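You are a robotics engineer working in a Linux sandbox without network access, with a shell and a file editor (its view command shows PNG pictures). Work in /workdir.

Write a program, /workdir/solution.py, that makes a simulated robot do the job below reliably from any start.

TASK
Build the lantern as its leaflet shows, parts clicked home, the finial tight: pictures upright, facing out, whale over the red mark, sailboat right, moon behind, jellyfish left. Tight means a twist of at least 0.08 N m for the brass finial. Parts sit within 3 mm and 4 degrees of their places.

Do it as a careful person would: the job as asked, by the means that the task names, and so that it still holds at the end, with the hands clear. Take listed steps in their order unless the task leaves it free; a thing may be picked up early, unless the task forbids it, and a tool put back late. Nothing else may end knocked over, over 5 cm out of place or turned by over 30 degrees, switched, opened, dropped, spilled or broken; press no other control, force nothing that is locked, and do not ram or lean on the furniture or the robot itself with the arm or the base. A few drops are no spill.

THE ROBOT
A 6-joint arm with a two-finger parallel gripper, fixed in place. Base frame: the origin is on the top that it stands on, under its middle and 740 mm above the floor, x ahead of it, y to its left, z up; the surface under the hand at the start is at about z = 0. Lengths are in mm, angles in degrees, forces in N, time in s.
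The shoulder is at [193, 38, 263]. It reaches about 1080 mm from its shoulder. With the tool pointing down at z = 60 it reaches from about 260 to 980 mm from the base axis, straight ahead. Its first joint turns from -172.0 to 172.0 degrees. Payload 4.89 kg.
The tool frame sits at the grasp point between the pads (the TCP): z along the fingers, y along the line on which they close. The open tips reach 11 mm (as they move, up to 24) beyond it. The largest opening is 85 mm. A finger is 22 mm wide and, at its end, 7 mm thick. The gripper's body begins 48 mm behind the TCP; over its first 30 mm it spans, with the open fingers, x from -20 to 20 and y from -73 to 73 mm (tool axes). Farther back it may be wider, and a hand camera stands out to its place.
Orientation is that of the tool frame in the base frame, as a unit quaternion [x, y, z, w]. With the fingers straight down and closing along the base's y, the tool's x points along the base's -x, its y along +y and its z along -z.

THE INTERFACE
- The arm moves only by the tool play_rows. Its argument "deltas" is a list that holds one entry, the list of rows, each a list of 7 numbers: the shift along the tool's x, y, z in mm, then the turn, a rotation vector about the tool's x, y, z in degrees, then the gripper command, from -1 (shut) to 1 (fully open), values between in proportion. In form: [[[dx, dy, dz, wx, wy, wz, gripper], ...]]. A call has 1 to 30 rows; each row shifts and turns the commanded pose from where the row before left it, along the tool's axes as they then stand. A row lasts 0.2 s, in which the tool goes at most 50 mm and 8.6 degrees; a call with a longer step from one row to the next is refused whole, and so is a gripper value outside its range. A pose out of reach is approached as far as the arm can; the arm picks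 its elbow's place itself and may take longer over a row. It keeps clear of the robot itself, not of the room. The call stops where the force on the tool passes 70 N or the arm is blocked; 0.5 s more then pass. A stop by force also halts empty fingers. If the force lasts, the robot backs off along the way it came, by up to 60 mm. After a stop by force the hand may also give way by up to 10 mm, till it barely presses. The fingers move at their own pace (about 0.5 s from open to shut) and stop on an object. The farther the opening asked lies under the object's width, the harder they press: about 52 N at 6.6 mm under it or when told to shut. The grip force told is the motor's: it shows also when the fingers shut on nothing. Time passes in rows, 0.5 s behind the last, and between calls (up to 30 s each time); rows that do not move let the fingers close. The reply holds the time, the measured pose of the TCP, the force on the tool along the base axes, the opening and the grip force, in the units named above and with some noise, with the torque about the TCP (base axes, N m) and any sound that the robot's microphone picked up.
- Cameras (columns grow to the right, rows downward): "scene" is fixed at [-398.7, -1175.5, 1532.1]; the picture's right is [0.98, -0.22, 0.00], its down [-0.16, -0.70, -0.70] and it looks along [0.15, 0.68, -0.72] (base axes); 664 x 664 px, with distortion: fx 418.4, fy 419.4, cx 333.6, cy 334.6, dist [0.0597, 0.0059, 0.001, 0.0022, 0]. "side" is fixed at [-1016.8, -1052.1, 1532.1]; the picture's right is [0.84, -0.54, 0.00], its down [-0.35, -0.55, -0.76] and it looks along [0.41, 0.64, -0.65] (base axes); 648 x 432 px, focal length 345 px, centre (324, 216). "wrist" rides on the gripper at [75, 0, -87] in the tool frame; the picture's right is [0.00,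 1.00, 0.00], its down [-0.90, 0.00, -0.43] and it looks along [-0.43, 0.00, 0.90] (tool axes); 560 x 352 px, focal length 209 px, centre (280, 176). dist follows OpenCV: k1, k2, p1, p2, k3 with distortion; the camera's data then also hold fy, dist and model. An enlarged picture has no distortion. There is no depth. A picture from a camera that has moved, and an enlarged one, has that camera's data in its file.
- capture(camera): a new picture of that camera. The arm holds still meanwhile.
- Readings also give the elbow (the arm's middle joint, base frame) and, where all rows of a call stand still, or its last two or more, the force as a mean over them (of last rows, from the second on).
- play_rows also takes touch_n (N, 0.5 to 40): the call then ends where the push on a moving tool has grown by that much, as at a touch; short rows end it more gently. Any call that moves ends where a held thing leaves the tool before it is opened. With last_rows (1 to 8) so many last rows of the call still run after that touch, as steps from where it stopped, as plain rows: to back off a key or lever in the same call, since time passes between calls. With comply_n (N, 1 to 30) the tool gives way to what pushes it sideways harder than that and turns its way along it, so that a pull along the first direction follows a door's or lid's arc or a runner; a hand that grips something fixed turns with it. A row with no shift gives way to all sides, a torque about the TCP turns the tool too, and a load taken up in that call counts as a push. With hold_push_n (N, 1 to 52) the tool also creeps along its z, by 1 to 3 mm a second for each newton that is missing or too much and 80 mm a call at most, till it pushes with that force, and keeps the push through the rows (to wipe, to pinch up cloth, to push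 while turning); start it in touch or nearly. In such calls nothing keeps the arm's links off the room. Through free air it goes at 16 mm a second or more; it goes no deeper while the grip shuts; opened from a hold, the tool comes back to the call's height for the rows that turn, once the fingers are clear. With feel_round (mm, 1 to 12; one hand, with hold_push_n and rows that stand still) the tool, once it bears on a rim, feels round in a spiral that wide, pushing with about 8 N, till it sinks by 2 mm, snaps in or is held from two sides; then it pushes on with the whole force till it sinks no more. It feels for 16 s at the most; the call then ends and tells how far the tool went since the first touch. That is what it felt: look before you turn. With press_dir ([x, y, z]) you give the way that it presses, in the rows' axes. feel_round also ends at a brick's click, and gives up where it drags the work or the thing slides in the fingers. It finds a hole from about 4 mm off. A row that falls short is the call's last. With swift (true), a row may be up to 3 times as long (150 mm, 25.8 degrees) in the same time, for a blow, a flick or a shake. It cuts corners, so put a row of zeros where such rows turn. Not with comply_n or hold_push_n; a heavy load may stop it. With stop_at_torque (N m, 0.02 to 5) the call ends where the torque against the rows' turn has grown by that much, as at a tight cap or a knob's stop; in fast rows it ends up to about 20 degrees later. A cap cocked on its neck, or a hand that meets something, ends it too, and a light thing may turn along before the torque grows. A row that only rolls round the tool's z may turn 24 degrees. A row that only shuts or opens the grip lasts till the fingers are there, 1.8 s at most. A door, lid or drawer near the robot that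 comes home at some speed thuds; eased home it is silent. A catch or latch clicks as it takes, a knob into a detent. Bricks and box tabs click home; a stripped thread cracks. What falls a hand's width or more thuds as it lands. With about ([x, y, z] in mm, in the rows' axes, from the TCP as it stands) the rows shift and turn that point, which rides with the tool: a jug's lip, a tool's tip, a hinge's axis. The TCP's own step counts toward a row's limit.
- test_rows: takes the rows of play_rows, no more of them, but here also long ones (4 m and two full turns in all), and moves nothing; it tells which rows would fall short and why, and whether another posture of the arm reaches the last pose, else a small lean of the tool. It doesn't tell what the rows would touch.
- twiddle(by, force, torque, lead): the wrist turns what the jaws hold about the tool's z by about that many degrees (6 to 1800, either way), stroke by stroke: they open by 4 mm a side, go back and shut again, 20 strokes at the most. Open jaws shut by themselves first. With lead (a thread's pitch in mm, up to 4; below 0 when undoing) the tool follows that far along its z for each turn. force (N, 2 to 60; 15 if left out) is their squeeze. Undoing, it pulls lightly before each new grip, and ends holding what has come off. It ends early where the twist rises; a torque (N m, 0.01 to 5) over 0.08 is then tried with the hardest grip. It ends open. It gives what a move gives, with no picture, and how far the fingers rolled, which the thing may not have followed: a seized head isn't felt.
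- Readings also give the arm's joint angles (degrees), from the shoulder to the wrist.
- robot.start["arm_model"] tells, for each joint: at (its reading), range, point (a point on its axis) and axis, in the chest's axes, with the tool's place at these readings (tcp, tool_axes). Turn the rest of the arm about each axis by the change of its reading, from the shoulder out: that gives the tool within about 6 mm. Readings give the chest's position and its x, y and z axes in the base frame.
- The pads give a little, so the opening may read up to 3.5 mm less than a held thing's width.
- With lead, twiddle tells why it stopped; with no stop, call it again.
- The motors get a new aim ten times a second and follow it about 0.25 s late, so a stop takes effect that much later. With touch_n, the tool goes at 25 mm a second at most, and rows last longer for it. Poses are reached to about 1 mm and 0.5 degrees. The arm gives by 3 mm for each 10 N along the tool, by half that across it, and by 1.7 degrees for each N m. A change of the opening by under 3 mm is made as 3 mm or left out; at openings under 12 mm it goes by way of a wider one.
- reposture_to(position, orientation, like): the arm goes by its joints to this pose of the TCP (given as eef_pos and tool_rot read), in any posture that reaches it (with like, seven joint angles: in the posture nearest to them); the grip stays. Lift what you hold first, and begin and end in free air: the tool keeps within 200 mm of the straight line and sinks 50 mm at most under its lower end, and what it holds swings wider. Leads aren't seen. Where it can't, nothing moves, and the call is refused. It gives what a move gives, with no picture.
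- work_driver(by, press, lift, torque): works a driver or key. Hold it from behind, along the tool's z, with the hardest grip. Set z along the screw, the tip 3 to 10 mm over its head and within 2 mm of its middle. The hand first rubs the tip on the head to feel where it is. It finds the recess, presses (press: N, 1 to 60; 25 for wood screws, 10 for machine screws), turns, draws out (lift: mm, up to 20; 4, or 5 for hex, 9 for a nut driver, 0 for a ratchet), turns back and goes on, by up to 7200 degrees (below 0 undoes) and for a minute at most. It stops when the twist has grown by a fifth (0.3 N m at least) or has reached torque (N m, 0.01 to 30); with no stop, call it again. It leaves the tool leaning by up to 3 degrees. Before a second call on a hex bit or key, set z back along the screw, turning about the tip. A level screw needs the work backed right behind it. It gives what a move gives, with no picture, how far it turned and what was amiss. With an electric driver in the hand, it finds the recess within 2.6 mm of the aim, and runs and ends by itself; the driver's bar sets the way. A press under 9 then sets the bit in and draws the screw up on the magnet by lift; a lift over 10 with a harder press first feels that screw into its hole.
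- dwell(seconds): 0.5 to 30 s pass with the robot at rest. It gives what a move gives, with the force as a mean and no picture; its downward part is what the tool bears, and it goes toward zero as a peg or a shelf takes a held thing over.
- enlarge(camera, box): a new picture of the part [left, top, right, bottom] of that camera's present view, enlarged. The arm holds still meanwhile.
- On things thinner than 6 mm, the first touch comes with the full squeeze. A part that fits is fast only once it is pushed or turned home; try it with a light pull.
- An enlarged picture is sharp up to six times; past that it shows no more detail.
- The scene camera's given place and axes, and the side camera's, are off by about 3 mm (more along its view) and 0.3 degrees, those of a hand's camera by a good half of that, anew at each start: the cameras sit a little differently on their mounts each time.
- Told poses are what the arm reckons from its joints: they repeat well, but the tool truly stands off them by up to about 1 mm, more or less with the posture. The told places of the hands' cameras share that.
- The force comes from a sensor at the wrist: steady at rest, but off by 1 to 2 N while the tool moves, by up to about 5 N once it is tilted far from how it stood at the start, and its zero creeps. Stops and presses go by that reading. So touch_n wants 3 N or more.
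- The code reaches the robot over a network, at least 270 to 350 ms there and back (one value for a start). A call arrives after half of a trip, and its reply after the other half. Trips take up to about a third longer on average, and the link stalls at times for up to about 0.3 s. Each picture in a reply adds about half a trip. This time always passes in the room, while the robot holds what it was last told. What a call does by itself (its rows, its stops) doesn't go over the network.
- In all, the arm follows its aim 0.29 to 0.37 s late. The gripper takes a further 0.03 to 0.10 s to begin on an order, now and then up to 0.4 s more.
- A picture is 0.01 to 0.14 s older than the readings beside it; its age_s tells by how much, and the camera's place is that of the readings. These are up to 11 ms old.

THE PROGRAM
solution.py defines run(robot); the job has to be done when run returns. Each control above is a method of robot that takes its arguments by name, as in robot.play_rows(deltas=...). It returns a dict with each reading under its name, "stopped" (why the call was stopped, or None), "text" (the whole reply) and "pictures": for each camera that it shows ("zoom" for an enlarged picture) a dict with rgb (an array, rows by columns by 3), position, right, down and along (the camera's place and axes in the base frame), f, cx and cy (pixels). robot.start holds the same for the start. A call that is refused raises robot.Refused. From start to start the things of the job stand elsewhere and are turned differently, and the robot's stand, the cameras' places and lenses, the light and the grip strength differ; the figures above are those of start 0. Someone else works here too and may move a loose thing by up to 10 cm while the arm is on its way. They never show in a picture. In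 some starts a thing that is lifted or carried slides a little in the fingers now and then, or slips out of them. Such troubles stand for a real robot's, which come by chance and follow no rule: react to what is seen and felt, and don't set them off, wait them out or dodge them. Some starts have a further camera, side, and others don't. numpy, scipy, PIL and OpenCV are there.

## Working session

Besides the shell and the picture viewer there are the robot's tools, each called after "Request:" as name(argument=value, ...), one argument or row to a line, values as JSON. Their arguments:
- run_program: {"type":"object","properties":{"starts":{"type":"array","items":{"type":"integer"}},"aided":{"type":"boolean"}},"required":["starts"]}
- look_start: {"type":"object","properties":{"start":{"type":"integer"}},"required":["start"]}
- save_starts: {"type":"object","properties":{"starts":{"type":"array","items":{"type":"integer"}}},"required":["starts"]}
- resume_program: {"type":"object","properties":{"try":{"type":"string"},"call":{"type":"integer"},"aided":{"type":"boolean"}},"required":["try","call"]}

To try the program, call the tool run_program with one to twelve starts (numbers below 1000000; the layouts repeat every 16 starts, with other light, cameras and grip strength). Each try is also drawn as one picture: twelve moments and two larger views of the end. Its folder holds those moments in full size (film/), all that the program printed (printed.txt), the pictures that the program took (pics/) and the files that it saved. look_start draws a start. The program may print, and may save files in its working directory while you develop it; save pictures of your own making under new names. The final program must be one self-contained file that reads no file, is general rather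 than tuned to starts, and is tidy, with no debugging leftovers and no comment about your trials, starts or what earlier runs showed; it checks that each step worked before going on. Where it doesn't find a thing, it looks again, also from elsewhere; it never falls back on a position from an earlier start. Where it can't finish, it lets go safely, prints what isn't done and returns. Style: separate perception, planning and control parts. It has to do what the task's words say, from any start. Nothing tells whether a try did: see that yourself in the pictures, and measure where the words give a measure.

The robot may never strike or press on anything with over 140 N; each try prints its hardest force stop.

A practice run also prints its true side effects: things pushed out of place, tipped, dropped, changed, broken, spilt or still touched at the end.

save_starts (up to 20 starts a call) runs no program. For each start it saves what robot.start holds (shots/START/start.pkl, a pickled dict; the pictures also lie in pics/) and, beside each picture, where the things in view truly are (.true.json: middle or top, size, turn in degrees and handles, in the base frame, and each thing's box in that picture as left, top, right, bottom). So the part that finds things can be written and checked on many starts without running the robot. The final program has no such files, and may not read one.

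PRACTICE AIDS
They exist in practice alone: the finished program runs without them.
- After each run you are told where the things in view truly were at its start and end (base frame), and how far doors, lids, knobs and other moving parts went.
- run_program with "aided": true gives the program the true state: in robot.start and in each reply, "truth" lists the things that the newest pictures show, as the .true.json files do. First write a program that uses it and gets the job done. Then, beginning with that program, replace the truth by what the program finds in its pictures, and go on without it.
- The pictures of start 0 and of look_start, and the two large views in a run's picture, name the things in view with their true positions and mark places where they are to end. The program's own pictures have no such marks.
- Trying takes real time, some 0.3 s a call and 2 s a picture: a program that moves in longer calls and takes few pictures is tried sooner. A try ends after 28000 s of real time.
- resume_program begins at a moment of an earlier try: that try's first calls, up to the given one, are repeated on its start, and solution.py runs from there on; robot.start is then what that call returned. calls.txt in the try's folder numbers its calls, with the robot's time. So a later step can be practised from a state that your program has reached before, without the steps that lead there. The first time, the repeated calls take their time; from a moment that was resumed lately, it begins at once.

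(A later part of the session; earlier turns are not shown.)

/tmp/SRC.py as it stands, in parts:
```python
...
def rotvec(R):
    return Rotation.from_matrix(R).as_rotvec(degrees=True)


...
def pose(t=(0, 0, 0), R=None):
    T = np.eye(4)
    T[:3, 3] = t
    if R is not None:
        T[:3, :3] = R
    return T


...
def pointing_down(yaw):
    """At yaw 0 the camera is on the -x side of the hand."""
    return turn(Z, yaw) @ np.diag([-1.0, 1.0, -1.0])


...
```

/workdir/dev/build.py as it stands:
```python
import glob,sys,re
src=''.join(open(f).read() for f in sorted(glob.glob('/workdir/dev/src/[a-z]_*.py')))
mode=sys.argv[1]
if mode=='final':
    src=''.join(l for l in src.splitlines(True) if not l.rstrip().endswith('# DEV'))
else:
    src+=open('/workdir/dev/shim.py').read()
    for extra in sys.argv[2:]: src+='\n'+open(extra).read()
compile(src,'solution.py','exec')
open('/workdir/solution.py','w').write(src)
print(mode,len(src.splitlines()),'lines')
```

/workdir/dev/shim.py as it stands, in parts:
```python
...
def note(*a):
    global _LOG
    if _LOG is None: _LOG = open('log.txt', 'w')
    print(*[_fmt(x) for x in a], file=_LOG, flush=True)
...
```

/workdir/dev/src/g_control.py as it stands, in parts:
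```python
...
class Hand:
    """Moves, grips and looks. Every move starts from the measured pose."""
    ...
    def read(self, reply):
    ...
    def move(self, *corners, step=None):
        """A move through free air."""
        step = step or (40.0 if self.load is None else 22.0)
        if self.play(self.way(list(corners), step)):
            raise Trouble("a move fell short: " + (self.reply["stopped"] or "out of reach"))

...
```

```bash
cd /workdir; grep -v '^      \.' runs/011_start0/log.txt | cut -c1-150 | grep -v "truth" | head -75; tail -8 runs/011_start0/log.txt | cut -c1-200
```

```text
mount (1.44 -0.31 -1.57) (0.00 -0.23 -0.04)
survey roof 0.82 [147.9 -741.7 41.4 y60.6 t0.0]
survey finial 0.60 [82.8 -512.1 12.1 y-79.0 t1.5]
survey LED puck 0.89 [179.2 -593.8 17.2 y170.2 t178.6]
examine LED puck 0.88 [179.3 -593.6 17.0 y141.8 t179.4] guess [179.2 -593.8 17.2 y170.2 t178.6]
  searched 0.77 [179.2 -593.6 20.1 y130.1 t0.7]
STEP LED puck error 118.83 0.74
pick LED puck 0.77 [179.2 -593.6 20.1 y-0.0 t0.8] tool <179.2 -593.3 41.6 lean1 roll-47> 60
hold 0.70 (-0.23 0.23 33.25) prior (0.02 0.00 33.32)
lower (0, 0) 0.23
support base 0.82 [236.1 -489.0 17.9 y-0.1 t0.0]
examine LED puck 0.71 [236.1 -488.8 27.8 y0.6 t0.8] guess [235.8 -489.9 27.5 y0.2 t0.1]
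STEP LED puck error 0.59 0.80
examine post 1 0.88 [354.3 -711.5 62.9 y-0.0 t0.1] guess [354.6 -711.3 63.0 y0.1 t0.0]
STEP post 1 error 274.63 0.08
pick post 1 0.87 [354.3 -711.6 62.9 y-0.2 t0.1] tool <354.3 -711.5 105.9 lean0 roll-77> 32
hold 0.57 (-0.93 0.52 95.33) prior (-0.78 0.00 95.38)
  slid 0.74 (-1.31 0.74 95.87) (0.06 0.13 -0.06)
lower (0, 0) 1.22
support base 0.77 [235.5 -488.7 18.2 y0.0 t0.1]
examine post 1 0.83 [276.5 -447.7 70.7 y-0.2 t0.1] guess [276.9 -447.5 69.9 y-0.2 t0.3]
STEP post 1 error 0.57 0.20
examine post 2 0.88 [354.3 -757.5 62.7 y-0.0 t0.1] guess [354.7 -757.3 63.0 y0.1 t0.0]
STEP post 2 error 240.78 0.11
pick post 2 0.85 [354.3 -757.4 62.8 y0.1 t0.1] tool <354.3 -757.5 105.8 lean0 roll-78> 32
hold 0.74 (-1.35 0.48 95.99) prior (-1.32 0.00 95.95)
lower (0, 0) 1.29
support base 0.82 [235.4 -488.8 18.0 y-0.0 t0.0]
examine post 2 0.83 [276.5 -529.7 70.6 y-0.1 t0.1] guess [276.6 -529.5 70.4 y-0.2 t0.4]
STEP post 2 error 0.62 0.14
examine post 3 0.86 [308.3 -711.6 62.7 y0.0 t0.1] guess [308.6 -711.3 63.0 y0.1 t0.0]
STEP post 3 error 287.46 0.06
pick post 3 0.85 [308.3 -711.4 62.9 y0.3 t0.1] tool <308.4 -711.6 105.8 lean0 roll-81> 32
hold 0.74 (0.15 0.63 95.72) prior (0.29 0.00 95.74)
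lower (0, 0) 1.49
support base 0.80 [235.2 -488.9 17.9 y-0.0 t0.1]
examine post 3 0.85 [194.2 -447.7 70.3 y-0.2 t0.0] guess [194.4 -447.6 70.4 y-0.1 t0.2]
STEP post 3 error 0.47 0.23
examine post 4 0.85 [308.1 -758.1 62.5 y-0.1 t0.1] guess [308.7 -757.3 63.0 y0.1 t0.0]
STEP post 4 error 255.12 0.22
pick post 4 0.30 [308.1 -758.0 62.6 y0.1 t0.1] tool <308.2 -758.0 105.6 lean0 roll-81> 32
hold 0.65 (-0.67 0.61 96.04) prior (-0.50 0.00 96.08)
  slid 0.78 (-0.67 0.68 95.73) (0.04 -0.09 -0.05)
lower (0, 0) 1.77
support base 0.76 [235.1 -489.4 18.1 y0.1 t0.2]
examine post 4 0.85 [194.2 -530.3 70.6 y0.2 t0.1] guess [194.7 -530.0 70.3 y0.1 t0.3]
STEP post 4 error 0.73 0.18
examine panel 1 0.85 [200.7 -254.3 53.4 y-0.0 t0.3] guess [201.0 -254.5 53.0 y0.1 t0.0]
examine whale panel 0.96 [200.7 -254.6 53.0 y-180.0 t0.1] guess [200.7 -254.3 53.4 y180.0 t0.3]
STEP whale panel error 235.79 0.22
pick whale panel 0.95 [200.6 -254.6 53.0 y-180.0 t0.1] tool <200.7 -254.6 98.0 lean0 roll2> 21
hold 0.49 (0.11 -0.13 89.29) prior (0.10 0.00 89.30)
lower (0, 0) 86.82
lower (0, 0) 79.32
lower (0, 0) 75.53
lower (0, 0) 70.33
hold 0.26 (0.12 -0.28 89.29) prior (0.11 -0.13 89.29)
  slid 0.36 (14.33 -0.10 90.38) (-10.26 -0.26 0.33)
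lower (1.1, 0.0) 71.11
hold 0.42 (14.34 -0.46 90.38) prior (14.33 -0.10 90.38)
lower (0.0, 1.1) 70.81
hold 0.47 (14.37 -0.63 90.38) prior (14.34 -0.46 90.38)
lower (-1.1, 0.0) 70.93
hold 0.23 (14.37 -0.56 90.38) prior (14.37 -0.63 90.38)
  slid 0.46 (17.53 -1.32 89.31) (-2.25 -0.19 0.20)
  slid 0.47 (19.81 -1.31 89.51) (-1.56 -0.17 0.20)
  slid 0.48 (24.81 -1.26 86.50) (-8.15 -0.19 0.26)
  slid 0.54 (31.86 -1.21 84.89) (-14.10 -0.17 0.30)
lower (0.0, -1.1) 83.41
hold 0.36 (31.88 -0.86 84.90) prior (31.86 -1.21 84.89)
  slid 0.47 (25.01 -0.27 86.38) (2.61 0.28 -0.52)
  slid 0.48 (21.82 -0.19 88.58) (7.64 0.35 -0.68)
  slid 0.48 (15.32 -0.28 92.53) (12.80 0.31 -0.74)
lower (0.8800000000000001, 0.8800000000000001) 68.91
hold 0.48 (15.32 0.07 92.53) prior (15.32 -0.28 92.53)
      . 550.70 <195.1 -481.1 221.7 lean20 roll0> F [-0.3, 0.5, -0.4] T [-0.08, -0.08, 0.05] o 3.10  
      . 551.90 <195.2 -481.2 221.7 lean20 roll-0> F [0.1, 1.1, -0.6] T [-0.16, -0.02, 0.03] o 3.10  
      . 553.10 <196.0 -482.4 220.6 lean20 roll-0> F [-0.4, 0.9, -0.4] T [-0.13, -0.08, 0.06] o 3.10  
      . 554.20 <195.2 -481.4 221.7 lean20 roll-0> F [-0.3, 1.1, -0.1] T [-0.13, -0.07, 0.04] o 3.10  
      . 556.70 <195.2 -481.3 191.6 lean20 roll-0> F [-0.2, 0.9, 0.3] T [-0.08, -0.07, 0.04] o 3.10 stopped in row 8: the force on the tool changed by as much a 
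lower (-1.7600000000000002, -1.7600000000000002) 70.16
      . 558.70 <195.4 -481.2 225.6 lean20 roll-0> F [-0.6, 0.8, -0.8] T [-0.13, -0.12, 0.06] o 3.10  
TROUBLE whale panel the part would not go in
```

```bash
cd /workdir; grep -A40 "lower (0, 0) 3.59" runs/011_start2/log.txt | grep -E '^      \.|truth' | cut -c1-220; cat > /tmp/exp.py <<'E'
def run(robot):
    h = Hand(robot)
    g = pose([235, -490, 200], pointing_down(0)); h.move(g)
    def step(d, tag, n=1):
        d = np.array(d, float)
        h.read(robot.play_rows(deltas=[[[-d[0] / n, d[1] / n, -d[2] / n, 0, 0, 0, 1.0]] * n])); c[:] += d
        note('E', tag, c.copy(), h.pose[:3, 3] - g[:3, 3] - c, rotvec(h.pose[:3, :3] @ g[:3, :3].T), h.reply['joint angles'])
    c = np.zeros(3)
    for ax in (X, Y):
        for s in (1, -1):
            for i in range(9): step(0.3 * s * ax, 'xy')
    for i in range(6): step([0, 0, -2], 'down')
    for i in range(3): step([0, 0, 10], 'up', 2); step([0, 0, -10], 'down', 2)
    for i in range(3): step([0, 0, 0], 'still')
    for i in range(3): step([6, 0, 10], 'up', 2); step([-6, 0, -10], 'down', 2)
    for i in range(3): step([-6, 0, 10], 'up', 2); step([6, 0, -10], 'down', 2)
E
cd dev; python3 build.py dev /tmp/exp.py
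```

```text
      . 1186.70 <238.1 -492.6 209.0 lean5 roll140> F [-0.3, 0.1, -0.7] T [0.02, 0.0, 0.01] o 32.60   fingers rolled: 900.0 strokes: 6
   truth brass finial [235.0, -490.0, 185.0] 114.00 0 [173.0, 197.0]
      . 1188.50 <233.6 -490.1 199.7 lean5 roll140> F [-1.0, -0.2, -0.5] T [0.05, -0.11, -0.02] o 32.60  
      . 1240.50 <237.4 -493.5 218.6 lean5 roll-29> F [-0.4, -0.5, 0.1] T [0.04, -0.05, 0.0] o 0.00 the grip shut on nothing  fingers rolled: 550.0 strokes: 4 stopped: the grip shut on nothing
   truth brass finial [234.0, -490.0, 183.0] -80.00 0 [171.0, 195.0]
      . 1242.30 <238.9 -496.0 249.0 lean5 roll-29> F [-1.1, -0.6, -0.9] T [0.12, -0.13, -0.01] o 0.00 stopped in row 3: the held thing left the tool; the commande 
      . 1244.80 <263.0 -601.2 290.5 lean0 roll-83> F [-0.4, -0.2, -0.3] T [0.02, -0.04, -0.01] o 85.30  
      . 1247.60 <260.7 -379.2 289.1 lean0 roll-81> F [-1.1, -0.4, -0.4] T [0.07, -0.14, 0.0] o 85.30  
dev 1593 lines
```

Request:
run_program(
  starts=[0],
)

```text
start 0: the program ran to its end; ended at 79 s after 64 calls; force stops 0; side effects: none; picture: runs/012_start0/film.png
truly, at the start (base frame, mm): whale panel middle [200.0, -255.0, 53.0], turned -90.0 degrees; sailboat panel middle [310.0, -365.0, 53.0], turned -90.0 degrees; moon panel middle [200.0, -365.0, 53.0], turned -90.0 degrees; jellyfish panel middle [310.0, -255.0, 53.0], turned -90.0 degrees; lantern top frame middle [323.0, -620.0, 24.0], turned -90.0 degrees; led puck middle [178.0, -594.0, 21.0], turned -34.0 degrees; grooved post middle [307.0, -712.0, 63.0], turned -90.0 degrees; grooved post middle [307.0, -758.0, 63.0], turned -90.0 degrees; grooved post middle [353.0, -712.0, 63.0], turned -90.0 degrees; grooved post middle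 [353.0, -758.0, 63.0], turned -90.0 degrees; lantern roof middle [147.0, -742.0, 40.0], turned -119.0 degrees; brass finial middle [82.0, -512.0, 12.0], turned 79.0 degrees; lantern leaflet middle [524.0, -514.0, 133.0], turned -87.0 degrees; lantern base middle [235.0, -490.0, 18.0], turned -90.0 degrees; slotted jig plate middle [265.0, -490.0, 12.0], turned -90.0 degrees
truly, at the end (base frame, mm): whale panel middle [200.0, -255.0, 53.0], turned -90.0 degrees; sailboat panel middle [310.0, -365.0, 53.0], turned -90.0 degrees; moon panel middle [200.0, -365.0, 53.0], turned -90.0 degrees; jellyfish panel middle [310.0, -255.0, 53.0], turned -90.0 degrees; lantern top frame middle [323.0, -620.0, 24.0], turned -90.0 degrees; led puck middle [178.0, -594.0, 21.0], turned -34.0 degrees; grooved post middle [307.0, -712.0, 63.0], turned -90.0 degrees; grooved post middle [307.0, -758.0, 63.0], turned -90.0 degrees; grooved post middle [353.0, -712.0, 63.0], turned -90.0 degrees; grooved post middle [353.0, -758.0, 63.0], turned -90.0 degrees; lantern roof middle [147.0, -742.0, 40.0], turned -119.0 degrees; brass finial middle [82.0, -512.0, 12.0], turned 79.0 degrees; lantern base middle [235.0, -490.0, 18.0], turned -90.0 degrees; slotted jig plate middle [265.0, -490.0, 12.0], turned -90.0 degrees; lantern leaflet middle [524.0, -514.0, 133.0], turned -87.0 degrees
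```

```bash
cd /workdir; grep '^E' runs/012_start0/log.txt | cut -c3-
```

```text
xy (0.30 0.00 0.00) (-0.50 -0.30 0.10) (0.00 0.00 0.00) [-85.3, 12.2, 0.0, 114.8, 127.0, 90.0, -85.3]
xy (0.60 0.00 0.00) (-0.80 -0.30 0.10) (0.00 0.00 0.00) [-85.3, 12.2, 0.0, 114.8, 127.0, 90.0, -85.3]
xy (0.90 0.00 0.00) (0.20 -0.60 0.10) (0.00 0.00 0.00) [-85.2, 12.3, 0.0, 114.7, 127.0, 90.0, -85.2]
xy (1.20 0.00 0.00) (-0.10 -0.60 0.10) (0.00 0.00 0.00) [-85.2, 12.3, 0.0, 114.7, 127.0, 90.0, -85.2]
xy (1.50 0.00 0.00) (-0.40 -0.60 0.10) (0.00 0.00 0.00) [-85.2, 12.3, 0.0, 114.7, 127.0, 90.0, -85.2]
xy (1.80 0.00 0.00) (-0.70 -0.60 0.10) (0.00 0.00 0.00) [-85.2, 12.3, 0.0, 114.7, 127.0, 90.0, -85.2]
xy (2.10 0.00 0.00) (-0.20 -0.50 0.50) (0.00 0.00 0.00) [-85.1, 12.4, 0.0, 114.6, 127.0, 90.0, -85.1]
xy (2.40 0.00 0.00) (-0.50 -0.50 0.60) (0.00 0.00 0.00) [-85.1, 12.4, 0.0, 114.6, 127.0, 90.0, -85.1]
xy (2.70 0.00 0.00) (-0.80 -0.50 0.60) (0.00 0.00 0.00) [-85.1, 12.4, 0.0, 114.6, 127.0, 90.0, -85.1]
xy (2.40 0.00 0.00) (-0.50 -0.50 0.60) (0.00 0.00 0.00) [-85.1, 12.4, 0.0, 114.6, 127.0, 90.0, -85.1]
xy (2.10 0.00 0.00) (-0.20 -0.50 0.60) (0.00 0.00 0.00) [-85.1, 12.4, 0.0, 114.6, 127.0, 90.0, -85.1]
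xy (1.80 0.00 0.00) (0.10 -0.50 0.60) (0.00 0.00 0.00) [-85.1, 12.4, 0.0, 114.6, 127.0, 90.0, -85.1]
xy (1.50 0.00 0.00) (-0.60 -0.50 0.20) (0.00 0.00 0.00) [-85.2, 12.3, 0.0, 114.7, 127.0, 90.0, -85.2]
xy (1.20 0.00 0.00) (-0.20 -0.50 0.20) (0.00 0.00 0.00) [-85.2, 12.3, 0.0, 114.7, 127.0, 90.0, -85.2]
xy (0.90 0.00 0.00) (0.10 -0.50 0.20) (0.00 0.00 0.00) [-85.2, 12.3, 0.0, 114.7, 127.0, 90.0, -85.2]
xy (0.60 0.00 0.00) (0.40 -0.50 0.20) (0.00 0.00 0.00) [-85.2, 12.3, 0.0, 114.7, 127.0, 90.0, -85.2]
xy (0.30 0.00 0.00) (-0.50 -0.30 0.30) (0.00 0.00 0.00) [-85.3, 12.2, 0.0, 114.8, 127.1, 90.0, -85.3]
xy (-0.00 0.00 0.00) (-0.20 -0.30 0.30) (0.00 0.00 0.00) [-85.3, 12.2, 0.0, 114.8, 127.1, 90.0, -85.3]
xy (-0.00 0.30 0.00) (-0.20 -0.60 0.30) (0.00 0.00 0.00) [-85.3, 12.2, 0.0, 114.8, 127.1, 90.0, -85.3]
xy (-0.00 0.60 0.00) (-0.20 -0.90 0.30) (0.00 0.00 0.00) [-85.3, 12.2, 0.0, 114.8, 127.1, 90.0, -85.3]
xy (-0.00 0.90 0.00) (0.20 -0.30 0.00) (0.00 0.00 0.00) [-85.3, 12.1, 0.0, 115.0, 127.1, 90.0, -85.3]
xy (-0.00 1.20 0.00) (0.20 -0.60 -0.10) (0.00 0.00 0.00) [-85.3, 12.1, 0.0, 115.0, 127.1, 90.0, -85.3]
xy (-0.00 1.50 0.00) (0.20 -0.90 -0.10) (0.00 0.00 0.00) [-85.3, 12.1, 0.0, 115.0, 127.1, 90.0, -85.3]
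xy (-0.00 1.80 0.00) (-0.70 0.00 0.30) (0.00 0.00 0.00) [-85.3, 12.0, 0.0, 115.1, 127.1, 90.0, -85.4]
xy (-0.00 2.10 0.00) (-0.60 -0.30 0.20) (0.00 0.00 0.00) [-85.3, 12.0, 0.0, 115.1, 127.1, 90.0, -85.4]
xy (-0.00 2.40 0.00) (-0.60 -0.60 0.20) (0.00 0.00 0.00) [-85.3, 12.0, 0.0, 115.1, 127.1, 90.0, -85.4]
xy (-0.00 2.70 0.00) (-0.30 -0.10 0.20) (0.00 0.00 0.00) [-85.3, 11.9, 0.0, 115.3, 127.2, 90.0, -85.3]
xy (-0.00 2.40 0.00) (-0.30 0.20 0.20) (0.00 0.00 0.00) [-85.3, 11.9, 0.0, 115.3, 127.2, 90.0, -85.3]
xy (-0.00 2.10 0.00) (-0.70 -0.30 0.10) (0.00 0.00 0.00) [-85.3, 12.0, 0.0, 115.1, 127.1, 90.0, -85.4]
xy (-0.00 1.80 0.00) (-0.70 -0.10 0.20) (0.00 0.00 0.00) [-85.3, 12.0, 0.0, 115.1, 127.1, 90.0, -85.4]
xy (-0.00 1.50 0.00) (-0.70 0.30 0.20) (0.00 0.00 0.00) [-85.3, 12.0, 0.0, 115.1, 127.1, 90.0, -85.4]
xy (-0.00 1.20 0.00) (-0.80 -0.60 0.10) (0.00 0.00 0.00) [-85.4, 12.1, 0.0, 115.0, 127.1, 90.0, -85.4]
xy (-0.00 0.90 0.00) (-0.70 -0.30 0.10) (0.00 0.00 0.00) [-85.4, 12.1, 0.0, 115.0, 127.1, 90.0, -85.4]
xy (-0.00 0.60 0.00) (-0.70 0.00 0.10) (0.00 0.00 0.00) [-85.4, 12.1, 0.0, 115.0, 127.1, 90.0, -85.4]
xy (-0.00 0.30 0.00) (-0.70 0.30 0.10) (0.00 0.00 0.00) [-85.4, 12.1, 0.0, 115.0, 127.1, 90.0, -85.4]
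xy (-0.00 -0.00 0.00) (0.00 -0.30 0.00) (0.00 0.00 0.00) [-85.3, 12.3, 0.0, 114.8, 127.1, 90.0, -85.3]
down (-0.00 -0.00 -2.00) (0.00 -0.60 0.20) (0.00 0.00 0.00) [-85.3, 12.4, 0.0, 114.9, 127.3, 90.0, -85.3]
down (-0.00 -0.00 -4.00) (-0.20 -0.30 0.10) (0.00 0.00 0.00) [-85.3, 12.6, 0.0, 115.0, 127.7, 90.0, -85.3]
down (-0.00 -0.00 -6.00) (0.10 -0.30 0.20) (0.00 0.00 0.00) [-85.3, 12.8, 0.0, 115.2, 128.0, 90.0, -85.3]
down (-0.00 -0.00 -8.00) (0.00 -0.60 0.30) (0.00 0.00 0.00) [-85.3, 13.0, 0.0, 115.3, 128.3, 90.0, -85.3]
down (-0.00 -0.00 -10.00) (0.00 -0.40 0.30) (0.00 0.00 0.00) [-85.3, 13.2, 0.0, 115.4, 128.6, 90.0, -85.3]
down (-0.00 -0.00 -12.00) (-0.10 -0.50 0.00) (0.00 0.00 0.00) [-85.3, 13.4, 0.0, 115.6, 128.9, 90.0, -85.3]
up (-0.00 -0.00 -2.00) (-0.20 -0.30 0.10) (0.00 0.00 0.00) [-85.3, 12.4, 0.0, 114.9, 127.4, 90.0, -85.3]
down (-0.00 -0.00 -12.00) (0.00 -0.80 0.70) (0.00 0.00 0.00) [-85.3, 13.3, 0.0, 115.5, 128.9, 90.0, -85.3]
up (-0.00 -0.00 -2.00) (0.00 -0.30 0.50) (0.00 0.00 0.00) [-85.3, 12.4, 0.0, 115.0, 127.3, 90.0, -85.3]
down (-0.00 -0.00 -12.00) (-0.10 -0.40 0.20) (0.00 0.00 0.00) [-85.3, 13.3, 0.0, 115.6, 129.0, 90.0, -85.3]
up (-0.00 -0.00 -2.00) (-0.20 -0.20 0.10) (0.00 0.00 0.00) [-85.3, 12.4, 0.0, 115.0, 127.4, 90.0, -85.3]
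down (-0.00 -0.00 -12.00) (-0.20 -0.50 0.70) (0.00 0.00 0.00) [-85.3, 13.3, 0.0, 115.6, 128.9, 90.0, -85.3]
still (-0.00 -0.00 -12.00) (-0.20 -0.40 0.60) (0.00 0.00 0.00) [-85.3, 13.3, 0.0, 115.6, 128.9, 90.0, -85.3]
still (-0.00 -0.00 -12.00) (-0.20 -0.40 0.60) (0.00 0.00 0.00) [-85.3, 13.3, 0.0, 115.6, 128.9, 90.0, -85.3]
still (-0.00 -0.00 -12.00) (-0.20 -0.40 0.60) (0.00 0.00 0.00) [-85.3, 13.3, 0.0, 115.6, 128.9, 90.0, -85.3]
up (6.00 -0.00 -2.00) (0.00 -0.40 0.80) (0.00 0.00 0.00) [-84.6, 12.7, 0.0, 114.6, 127.2, 90.0, -84.6]
down (0.00 -0.00 -12.00) (-0.60 -0.20 0.50) (0.00 0.00 0.00) [-85.3, 13.3, 0.0, 115.6, 128.9, 90.0, -85.4]
up (6.00 -0.00 -2.00) (0.10 -0.20 0.60) (0.00 0.00 0.00) [-84.6, 12.6, 0.0, 114.6, 127.2, 90.0, -84.6]
down (0.00 -0.00 -12.00) (-0.70 -0.50 0.50) (0.00 0.00 0.00) [-85.4, 13.3, 0.0, 115.6, 128.9, 90.0, -85.4]
up (6.00 -0.00 -2.00) (-0.10 -0.40 0.10) (0.00 0.00 0.00) [-84.6, 12.7, 0.0, 114.6, 127.3, 90.0, -84.6]
down (0.00 -0.00 -12.00) (-0.40 -0.50 0.70) (0.00 0.00 0.00) [-85.3, 13.3, 0.0, 115.6, 128.9, 90.0, -85.4]
up (-6.00 -0.00 -2.00) (0.20 -0.30 0.70) (0.00 0.00 0.00) [-86.0, 12.1, 0.0, 115.2, 127.4, 90.0, -86.0]
down (0.00 -0.00 -12.00) (-0.40 0.20 0.30) (0.00 0.00 0.00) [-85.3, 13.2, 0.0, 115.7, 128.9, 90.0, -85.4]
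up (-6.00 -0.00 -2.00) (0.00 -0.30 0.50) (0.00 0.00 0.00) [-86.0, 12.1, 0.0, 115.3, 127.4, 90.0, -86.0]
down (0.00 -0.00 -12.00) (-0.30 0.10 0.10) (0.00 0.00 0.00) [-85.3, 13.3, 0.0, 115.7, 129.0, 90.0, -85.3]
up (-6.00 -0.00 -2.00) (-0.50 -0.50 0.60) (0.00 0.00 0.00) [-86.0, 12.1, 0.0, 115.3, 127.4, 90.0, -86.1]
down (0.00 -0.00 -12.00) (-0.20 -0.20 0.80) (0.00 0.00 0.00) [-85.3, 13.3, 0.0, 115.6, 128.9, 90.0, -85.3]
```

```bash
cd /workdir/dev; ls -la . src; wc -l src/*; cat src/a_geometry.py src/b_models.py
```

```text
.:
total 52
drwxr-xr-x 3 agent agent 4096 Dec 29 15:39 .
drwxr-xr-x 7 agent agent 4096 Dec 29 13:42 ..
-rw-r--r-- 1 agent agent  456 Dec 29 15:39 build.py
-rw-r--r-- 1 agent agent 5156 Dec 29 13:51 lib0.py
-rw-r--r-- 1 agent agent  718 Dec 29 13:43 mont.py
-rw-r--r-- 1 agent agent 2331 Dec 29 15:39 off.py
-rw-r--r-- 1 agent agent 2881 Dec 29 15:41 shim.py
drwxr-xr-x 2 agent agent 4096 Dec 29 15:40 src
-rw-r--r-- 1 agent agent 1109 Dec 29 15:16 t1.py
-rw-r--r-- 1 agent agent 1160 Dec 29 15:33 t2.py
-rw-r--r-- 1 agent agent  815 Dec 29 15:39 t3.py
-rw-r--r-- 1 agent agent 1133 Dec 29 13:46 tools.py

src:
total 96
drwxr-xr-x 2 agent agent  4096 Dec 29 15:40 .
drwxr-xr-x 3 agent agent  4096 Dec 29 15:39 ..
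-rw-r--r-- 1 agent agent  2493 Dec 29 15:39 a_geometry.py
-rw-r--r-- 1 agent agent 11566 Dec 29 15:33 b_models.py
-rw-r--r-- 1 agent agent  8656 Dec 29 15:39 c_perception.py
-rw-r--r-- 1 agent agent  9052 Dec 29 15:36 d_search.py
-rw-r--r-- 1 agent agent   971 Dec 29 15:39 e_pictures.py
-rw-r--r-- 1 agent agent 12105 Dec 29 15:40 f_planning.py
-rw-r--r-- 1 agent agent  5588 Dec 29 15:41 g_control.py
-rw-r--r-- 1 agent agent 22204 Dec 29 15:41 h_job.py
  104 src/a_geometry.py
  243 src/b_models.py
  174 src/c_perception.py
  162 src/d_search.py
   19 src/e_pictures.py
  266 src/f_planning.py
  123 src/g_control.py
  440 src/h_job.py
 1531 total
"""Builds the picture lantern: LED puck, posts, panels, top frame, roof and finial.

The file has four parts: models of the things, perception (edge fitting in the
hand camera's pictures), planning (grips, clearances, resting places) and control.
Lengths are in mm, angles in degrees and forces in N. A pose is a 4 x 4 matrix.
"""
import functools
import itertools
import re

import cv2
import numpy as np
from scipy.spatial import ConvexHull
from scipy.spatial.transform import Rotation

X, Y, Z = np.eye(3)


class Trouble(Exception):
    """A step did not go as planned."""


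class Dropped(Trouble):
    """The held part has left the fingers."""


class Stuck(Exception):
    """There is no way to go on."""


# ----------------------------------------------------------------------------
# Geometry
# ----------------------------------------------------------------------------

def unit(v):
    v = np.asarray(v, float)
    return v / np.maximum(np.linalg.norm(v, axis=-1, keepdims=True), 1e-9)


def turn(axis, degrees):
    return Rotation.from_rotvec(unit(axis) * degrees, degrees=True).as_matrix()


def rotvec(R):
    return Rotation.from_matrix(R).as_rotvec(degrees=True)


def angle_between(a, b):
    return float(np.degrees(np.arccos(np.clip(unit(a) @ unit(b), -1, 1))))


def swing(a, b):
    """The smallest rotation that takes direction a to direction b."""
    axis = np.cross(a, b)
    if np.linalg.norm(axis) < 1e-9:
        axis = np.cross(a, X if abs(unit(a)[0]) < 0.9 else Y)
    return turn(axis, angle_between(a, b))


def pose(t=(0, 0, 0), R=None):
    T = np.eye(4)
    T[:3, 3] = t
    if R is not None:
        T[:3, :3] = R
    return T


def upright(t, yaw=0.0):
    return pose(t, turn(Z, yaw))


def inverse(T):
    return pose(-T[:3, :3].T @ T[:3, 3], T[:3, :3].T)


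def apply(T, points):
    return np.asarray(points, float) @ T[:3, :3].T + T[:3, 3]


def shifted(T, by):
    return pose(T[:3, 3] + by, T[:3, :3])


def turned(T, R, about):
    """The pose after the rotation R about a point, both in the outer frame."""
    return pose(about + R @ (T[:3, 3] - about), R @ T[:3, :3])


def tilt_of(T):
    return angle_between(T[:3, 2], Z)


def yaw_of(T):
    R = swing(T[:3, 2], Z) @ T[:3, :3]
    return float(np.degrees(np.arctan2(R[1, 0], R[0, 0])))


def wrap(angle, period=360.0):
    return (angle + period / 2) % period - period / 2


def grid(*axes):
    return np.stack(np.meshgrid(*axes, indexing="ij"), -1).reshape(-1, len(axes)).astype(float)


# ----------------------------------------------------------------------------
# Models of the things. A part's origin is the middle of its foot, with z up.
# ----------------------------------------------------------------------------

def rectangle(z, wide, deep=None, at=(0, 0)):
    a, b = wide / 2, (deep or wide) / 2
    return np.array([[a, b, z], [-a, b, z], [-a, -b, z], [a, -b, z]]) + [*at, 0]


def circle(z, diameter, corners=24):
    a = np.arange(corners) * 2 * np.pi / corners
    return np.c_[diameter / 2 * np.cos(a), diameter / 2 * np.sin(a), np.full(corners, z)]


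def block(z0, z1, wide, deep=None, at=(0, 0)):
    return [rectangle(z0, wide, deep, at), rectangle(z1, wide, deep, at)]


class Solid:
    """A convex body, given by points."""

    def __init__(self, points):
        points = np.vstack(points)
        hull = ConvexHull(points)
        self.corners = points[hull.vertices]
        self.triangles = points[hull.simplices]
        self.planes = np.unique(np.round(hull.equations, 5), axis=0)

    def distance(self, points):
        """A lower bound of the points' distances; below zero inside."""
        return (points @ self.planes[:, :3].T + self.planes[:, 3]).max(1)

    def hides(self, points, eye):
        """Which points lie behind or in the body, seen from the eye."""
        start = points @ self.planes[:, :3].T + self.planes[:, 3] + 0.15
        rate = (eye - points) @ self.planes[:, :3].T
        rate[np.abs(rate) < 1e-9] = 1e-9
        cut = -start / rate
        enter = np.where(rate < 0, cut, 0.0).max(1)
        return np.maximum(enter, 0.0) < np.where(rate > 0, cut, 1.0).min(1)

    def skin(self, spacing):
        """Points spread over the surface."""
        points = []
        for a, b, c in self.triangles:
            n = int(max(np.linalg.norm([b - a, c - a, c - b], axis=1)) / spacing) + 2
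            w = grid(np.linspace(0, 1, n), np.linspace(0, 1, n))
            w = w[w.sum(1) < 1.001]
            points.append(a + w[:, :1] * (b - a) + w[:, 1:] * (c - a))
        points = np.vstack(points)
        keep = np.unique(np.floor(points / (0.7 * spacing)), axis=0, return_index=True)[1]
        return np.vstack([points[keep], self.corners])


class Shape:
    """A rigid thing: convex solids, and points along the edges that a camera can see.

    bodies and hollows are stacks of rings; cores, if given, replace the bodies as solids.
    fold tells in how many turns about z it looks the same, rests at which tilts it can lie.
    """

    def __init__(self, bodies, hollows=(), cores=None, spacing=3.0, fold=1, rests=(0,)):
        self.fold, self.rests = fold, rests
        self.solids = [Solid(rings) for rings in cores or bodies]
        self.corners = np.vstack([s.corners for s in self.solids])
        self.middle = (self.corners.min(0) + self.corners.max(0)) / 2
        self.radius = float(np.linalg.norm(self.corners - self.middle, axis=1).max())
        self.skin = np.vstack([s.skin(5.0) for s in self.solids])
        edges = [e for rings in bodies for e in self._edges(rings, 1)]
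        edges += [e for rings in hollows for e in self._edges(rings, -1)]
        rows = []
        for k, (a, b, first, second, smooth) in enumerate(edges):
            n = int(np.linalg.norm(b - a) / spacing + (1 if smooth else k * 0.618 % 1))
            rows += [[*(a + (b - a) * (i + 0.5) / n), *unit(b - a), *first, *second, smooth] for i in range(n)]
        rows = np.array(rows)
        rows = rows[np.all([s.distance(rows[:, :3]) > -0.3 for s in self.solids], axis=0)]
        self.points, self.tangents, self.first, self.second = np.split(rows[:, :12], 4, axis=1)
        self.smooth = rows[:, 12] > 0

    @staticmethod
    def _edges(rings, side):
        n = len(rings[0])
        faces = [np.tile(-Z, (n, 1))]
        for low, high in zip(rings, rings[1:]):
            faces.append(side * unit(np.cross(np.roll(low, -1, 0) - low, high - low)))
        faces.append(np.tile(Z, (n, 1)))
        for k, ring in enumerate(rings):
            for i in range(n):
                yield ring[i], ring[(i + 1) % n], faces[k][i], faces[k + 1][i], False
                if k and side > 0:
                    yield rings[k - 1][i], ring[i], faces[k][i - 1], faces[k][i], n > 4

    def facing(self, eye, pick=slice(None)):
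        """Which edge points are turned toward the eye (or eyes), in the shape's frame."""
        points, first, second = self.points[pick], self.first[pick], self.second[pick]
        a = eye @ first.T > (points * first).sum(1)
        b = eye @ second.T > (points * second).sum(1)
        return np.where(self.smooth[pick], a ^ b, a | b)


def four(offset):
    return [(x * offset, y * offset) for x in (1, -1) for y in (1, -1)]


def sides(offset):
    return [(offset, 0), (0, offset), (-offset, 0), (0, -offset)]


ROUND = 24              # the fold of a round part
PITCH = 41.0            # posts and panels stand this far from the lantern's axis
BASE_HEIGHT = 18.0
SOCKET_FLOOR = 8.0      # floor of the puck's recess and of the posts' sockets
POST_LENGTH, POST_SHOULDER = 106.0, 99.0
PANEL_WIDTH, PANEL_HEIGHT = 75.0, 88.0
FRAME_HEIGHT, FRAME_BAR = 9.0, 20.8
ROOF_SPIGOT, ROOF_BOSS, ROOF_HEIGHT = 7.0, 51.0, 62.0
PLATE_HEIGHT = 9.0
RED_MARK = np.array([-51.5, 0.0, BASE_HEIGHT])

BASE = Shape([block(0, BASE_HEIGHT, 108)],
             [block(SOCKET_FLOOR, BASE_HEIGHT, 10.3, at=at) for at in four(PITCH)]
             + [[circle(SOCKET_FLOOR, 43, 32), circle(BASE_HEIGHT, 43, 32)]])
PUCK = Shape([[circle(0, 40), circle(1, 42), circle(19, 42), circle(20, 40)], [circle(20, 32), circle(23, 26)]],
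             fold=ROUND, rests=(0, 90, 180))
POST_RIBS = [block(10, 96, 5, at=at) + [rectangle(POST_SHOULDER, 3, at=at)] for at in four(4.5)]
POST_FOOT = [rectangle(0, 6.5)] + block(2, 10, 9.5)
POST = Shape(POST_RIBS + [POST_FOOT, block(POST_SHOULDER, 104, 6.2) + [rectangle(POST_LENGTH, 3.2)]],
             cores=POST_RIBS + [POST_FOOT, block(10, 104, 6.2) + [rectangle(POST_LENGTH, 3.2)]],
             spacing=2.0, fold=4, rests=(90,))
PANEL = Shape([block(0, PANEL_HEIGHT, 3, PANEL_WIDTH)], spacing=1.5, rests=(90, -90))  # its picture faces +x
FRAME = Shape([block(0, FRAME_HEIGHT, 108)],
              [block(0, FRAME_HEIGHT, 108 - 2 * FRAME_BAR)]
              + [block(0, FRAME_HEIGHT, 7.8, at=at) for at in four(PITCH)],
              cores=[block(0, FRAME_HEIGHT, FRAME_BAR if x else 108, FRAME_BAR if y else 108, (x, y))
                     for x, y in sides(54 - FRAME_BAR / 2)], fold=4)
ROOF = Shape([block(0, ROOF_SPIGOT, 65.5), block(ROOF_SPIGOT, 9, 114) + [rectangle(37, 28)],
              block(37, ROOF_BOSS, 26), [circle(ROOF_BOSS, 6, 12), circle(ROOF_HEIGHT, 6, 12)]],
             fold=4, rests=(0, 135))
FINIAL = Shape([[circle(0, 14.3), circle(4, 14.3)], [circle(4, 22), circle(14, 22), circle(18, 12)],
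                [circle(18, 12), circle(24, 4.4)]], [[circle(0, 6.5), circle(0.1, 6.5)]],
               spacing=1.5, fold=ROUND, rests=(0, 90, 132))

# The jig, in the frame of the base that lies in its nest. The leaflet stands behind it.
PANEL_SLOTS = [(-35, 235, 0), (75, 235, 0), (-35, 125, 0), (75, 125, 0)]
POST_HOLES = [(95 + x, -245 + y, 1) for x, y in four(23)]
FRAME_REST = (88, -130, 10)
JIG = Shape([block(-PLATE_HEIGHT, 0, 240, 600, (30, 0)), block(0, 10, 70, at=(95, -245))]
            + [block(0, 15, 20, 88, at[:2]) for at in PANEL_SLOTS]
            + [block(0, 10, 100, 8, (88, -130 + y)) for y in (23, -23)]
            + [block(0, 8, 8 if x else 64, 8 if y else 64, (x, y)) for x, y in sides(59)],
            [block(0, 15, 4.2, 77, at[:2]) for at in PANEL_SLOTS]
            + [block(1, 10, 10.3, at=at[:2]) for at in POST_HOLES], spacing=5.0)
KEEP_OUT = Shape([[rectangle(-PLATE_HEIGHT, 260, 620, (295, -20)), rectangle(265, 120, 620, (300, -20))]],
                 spacing=50.0)
WORK_AREA = np.array([[-260, -480], [190, 400]])

# The hand, in the tool frame.
CAMERA = np.array([75.0, 0.0, -87.0])
WRIST = [Solid(block(-80, -48, 40, 76)), Solid([circle(-235, 80, 12), circle(-78, 80, 12)]),
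         Solid(block(-135, -78, 24, 36, (-46, 0))), Solid(block(-122, -76, 66, 32, (68, 0))),
         Solid([circle(-310, 120, 12), circle(-180, 120, 12)])]


def tip_depth(opening):
    """How far the finger tips lie beyond the TCP."""
    return float(np.interp(opening, [0, 22, 42, 60, 73, 85], [24.0, 24.1, 22.2, 18.9, 15.3, 10.7]))


@functools.lru_cache(maxsize=None)
def fingers(opening):
    """Pads, their backings and the links behind them."""
    inner, tip = opening / 2, tip_depth(opening)
    pieces = [(11, [(0, 0), (7, 0), (7, 38), (0, 38)]),
              (9, [(5, 6), (11, 6), (13, 12), (13, 38), (5, 38)]),
              (15, [(1, 37), (31, 36), (35, 45), (70 - inner, 78), (68 - inner, tip + 85),
                    (10 - inner, tip + 65), (0, 50)])]
    return [Solid([[x, side * (inner + y), tip - back] for y, back in outline for x in (-half, half)])
            for half, outline in pieces for side in (1, -1)]


class Thing:
    """A shape at a pose."""

    def __init__(self, shape, T):
        self.shape, self.T = shape, T

    @property
    def middle(self):
        return apply(self.T, self.shape.middle)

    def moved(self, by):
        return Thing(self.shape, by @ self.T)

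    def twins(self):
        """All poses in which it looks the same."""
        return [self.T @ upright((0, 0, 0), 360 * k / self.shape.fold) for k in range(self.shape.fold)]

    def error(self, other):
        """How far it is from another pose of its shape: in mm and in degrees."""
        angle = min(np.linalg.norm(rotvec(T[:3, :3].T @ self.T[:3, :3])) for T in other.twins())
        if self.shape.fold == ROUND:
            angle = angle_between(self.T[:3, 2], other.T[:3, 2])
        return float(np.linalg.norm(self.middle - other.middle)), angle

    def hides(self, points, eye):
        back = inverse(self.T)
        points, eye = apply(back, points), apply(back, eye)
        return np.any([s.hides(points, eye) for s in self.shape.solids], axis=0)



class Relief:
    """The heights of all that stands on the table, on a raster of 1 mm around a centre."""

    SIZE = 1200

    def __init__(self, things, centre):
        self.origin = np.round(centre[:2]) - self.SIZE // 2
        self.exact = np.zeros((self.SIZE, self.SIZE), np.float32)
        for thing in things:
            for solid in thing.shape.solids:
                self._add(solid, thing.T)
        self.close, self.wide = (cv2.dilate(self.exact, np.ones((n, n), np.uint8)) for n in (3, 19))

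    def _add(self, solid, T):
        cells = self._cells(apply(T, solid.corners))
        (x0, y0), (x1, y1) = cells.min(0), cells.max(0) + 1
        normals = solid.planes[:, :3] @ T[:3, :3].T
        rise = np.where(np.abs(normals[:, 2]) < 1e-5, 1e-5, normals[:, 2])
        xy = grid(np.arange(x0, x1), np.arange(y0, y1)) + self.origin
        z = (normals @ T[:3, 3] - solid.planes[:, 3] - xy @ normals[:, :2].T) / rise
        top, bottom = z[:, rise > 0].min(1), z[:, rise < 0].max(1)
        patch = self.exact[x0:x1, y0:y1]
        np.maximum(patch, np.where(top >= bottom, top, 0).reshape(patch.shape), out=patch)

    def _cells(self, points):
        return np.clip(np.round(points[..., :2] - self.origin), 0, self.SIZE - 1).astype(int)

    def lack(self, points, margin="close"):
        """How far the points have to rise to be clear, with an exact, close or wide margin sideways."""
        cells = self._cells(points)
        return (getattr(self, margin)[cells[..., 0], cells[..., 1]] - points[..., 2]).max(-1)
```

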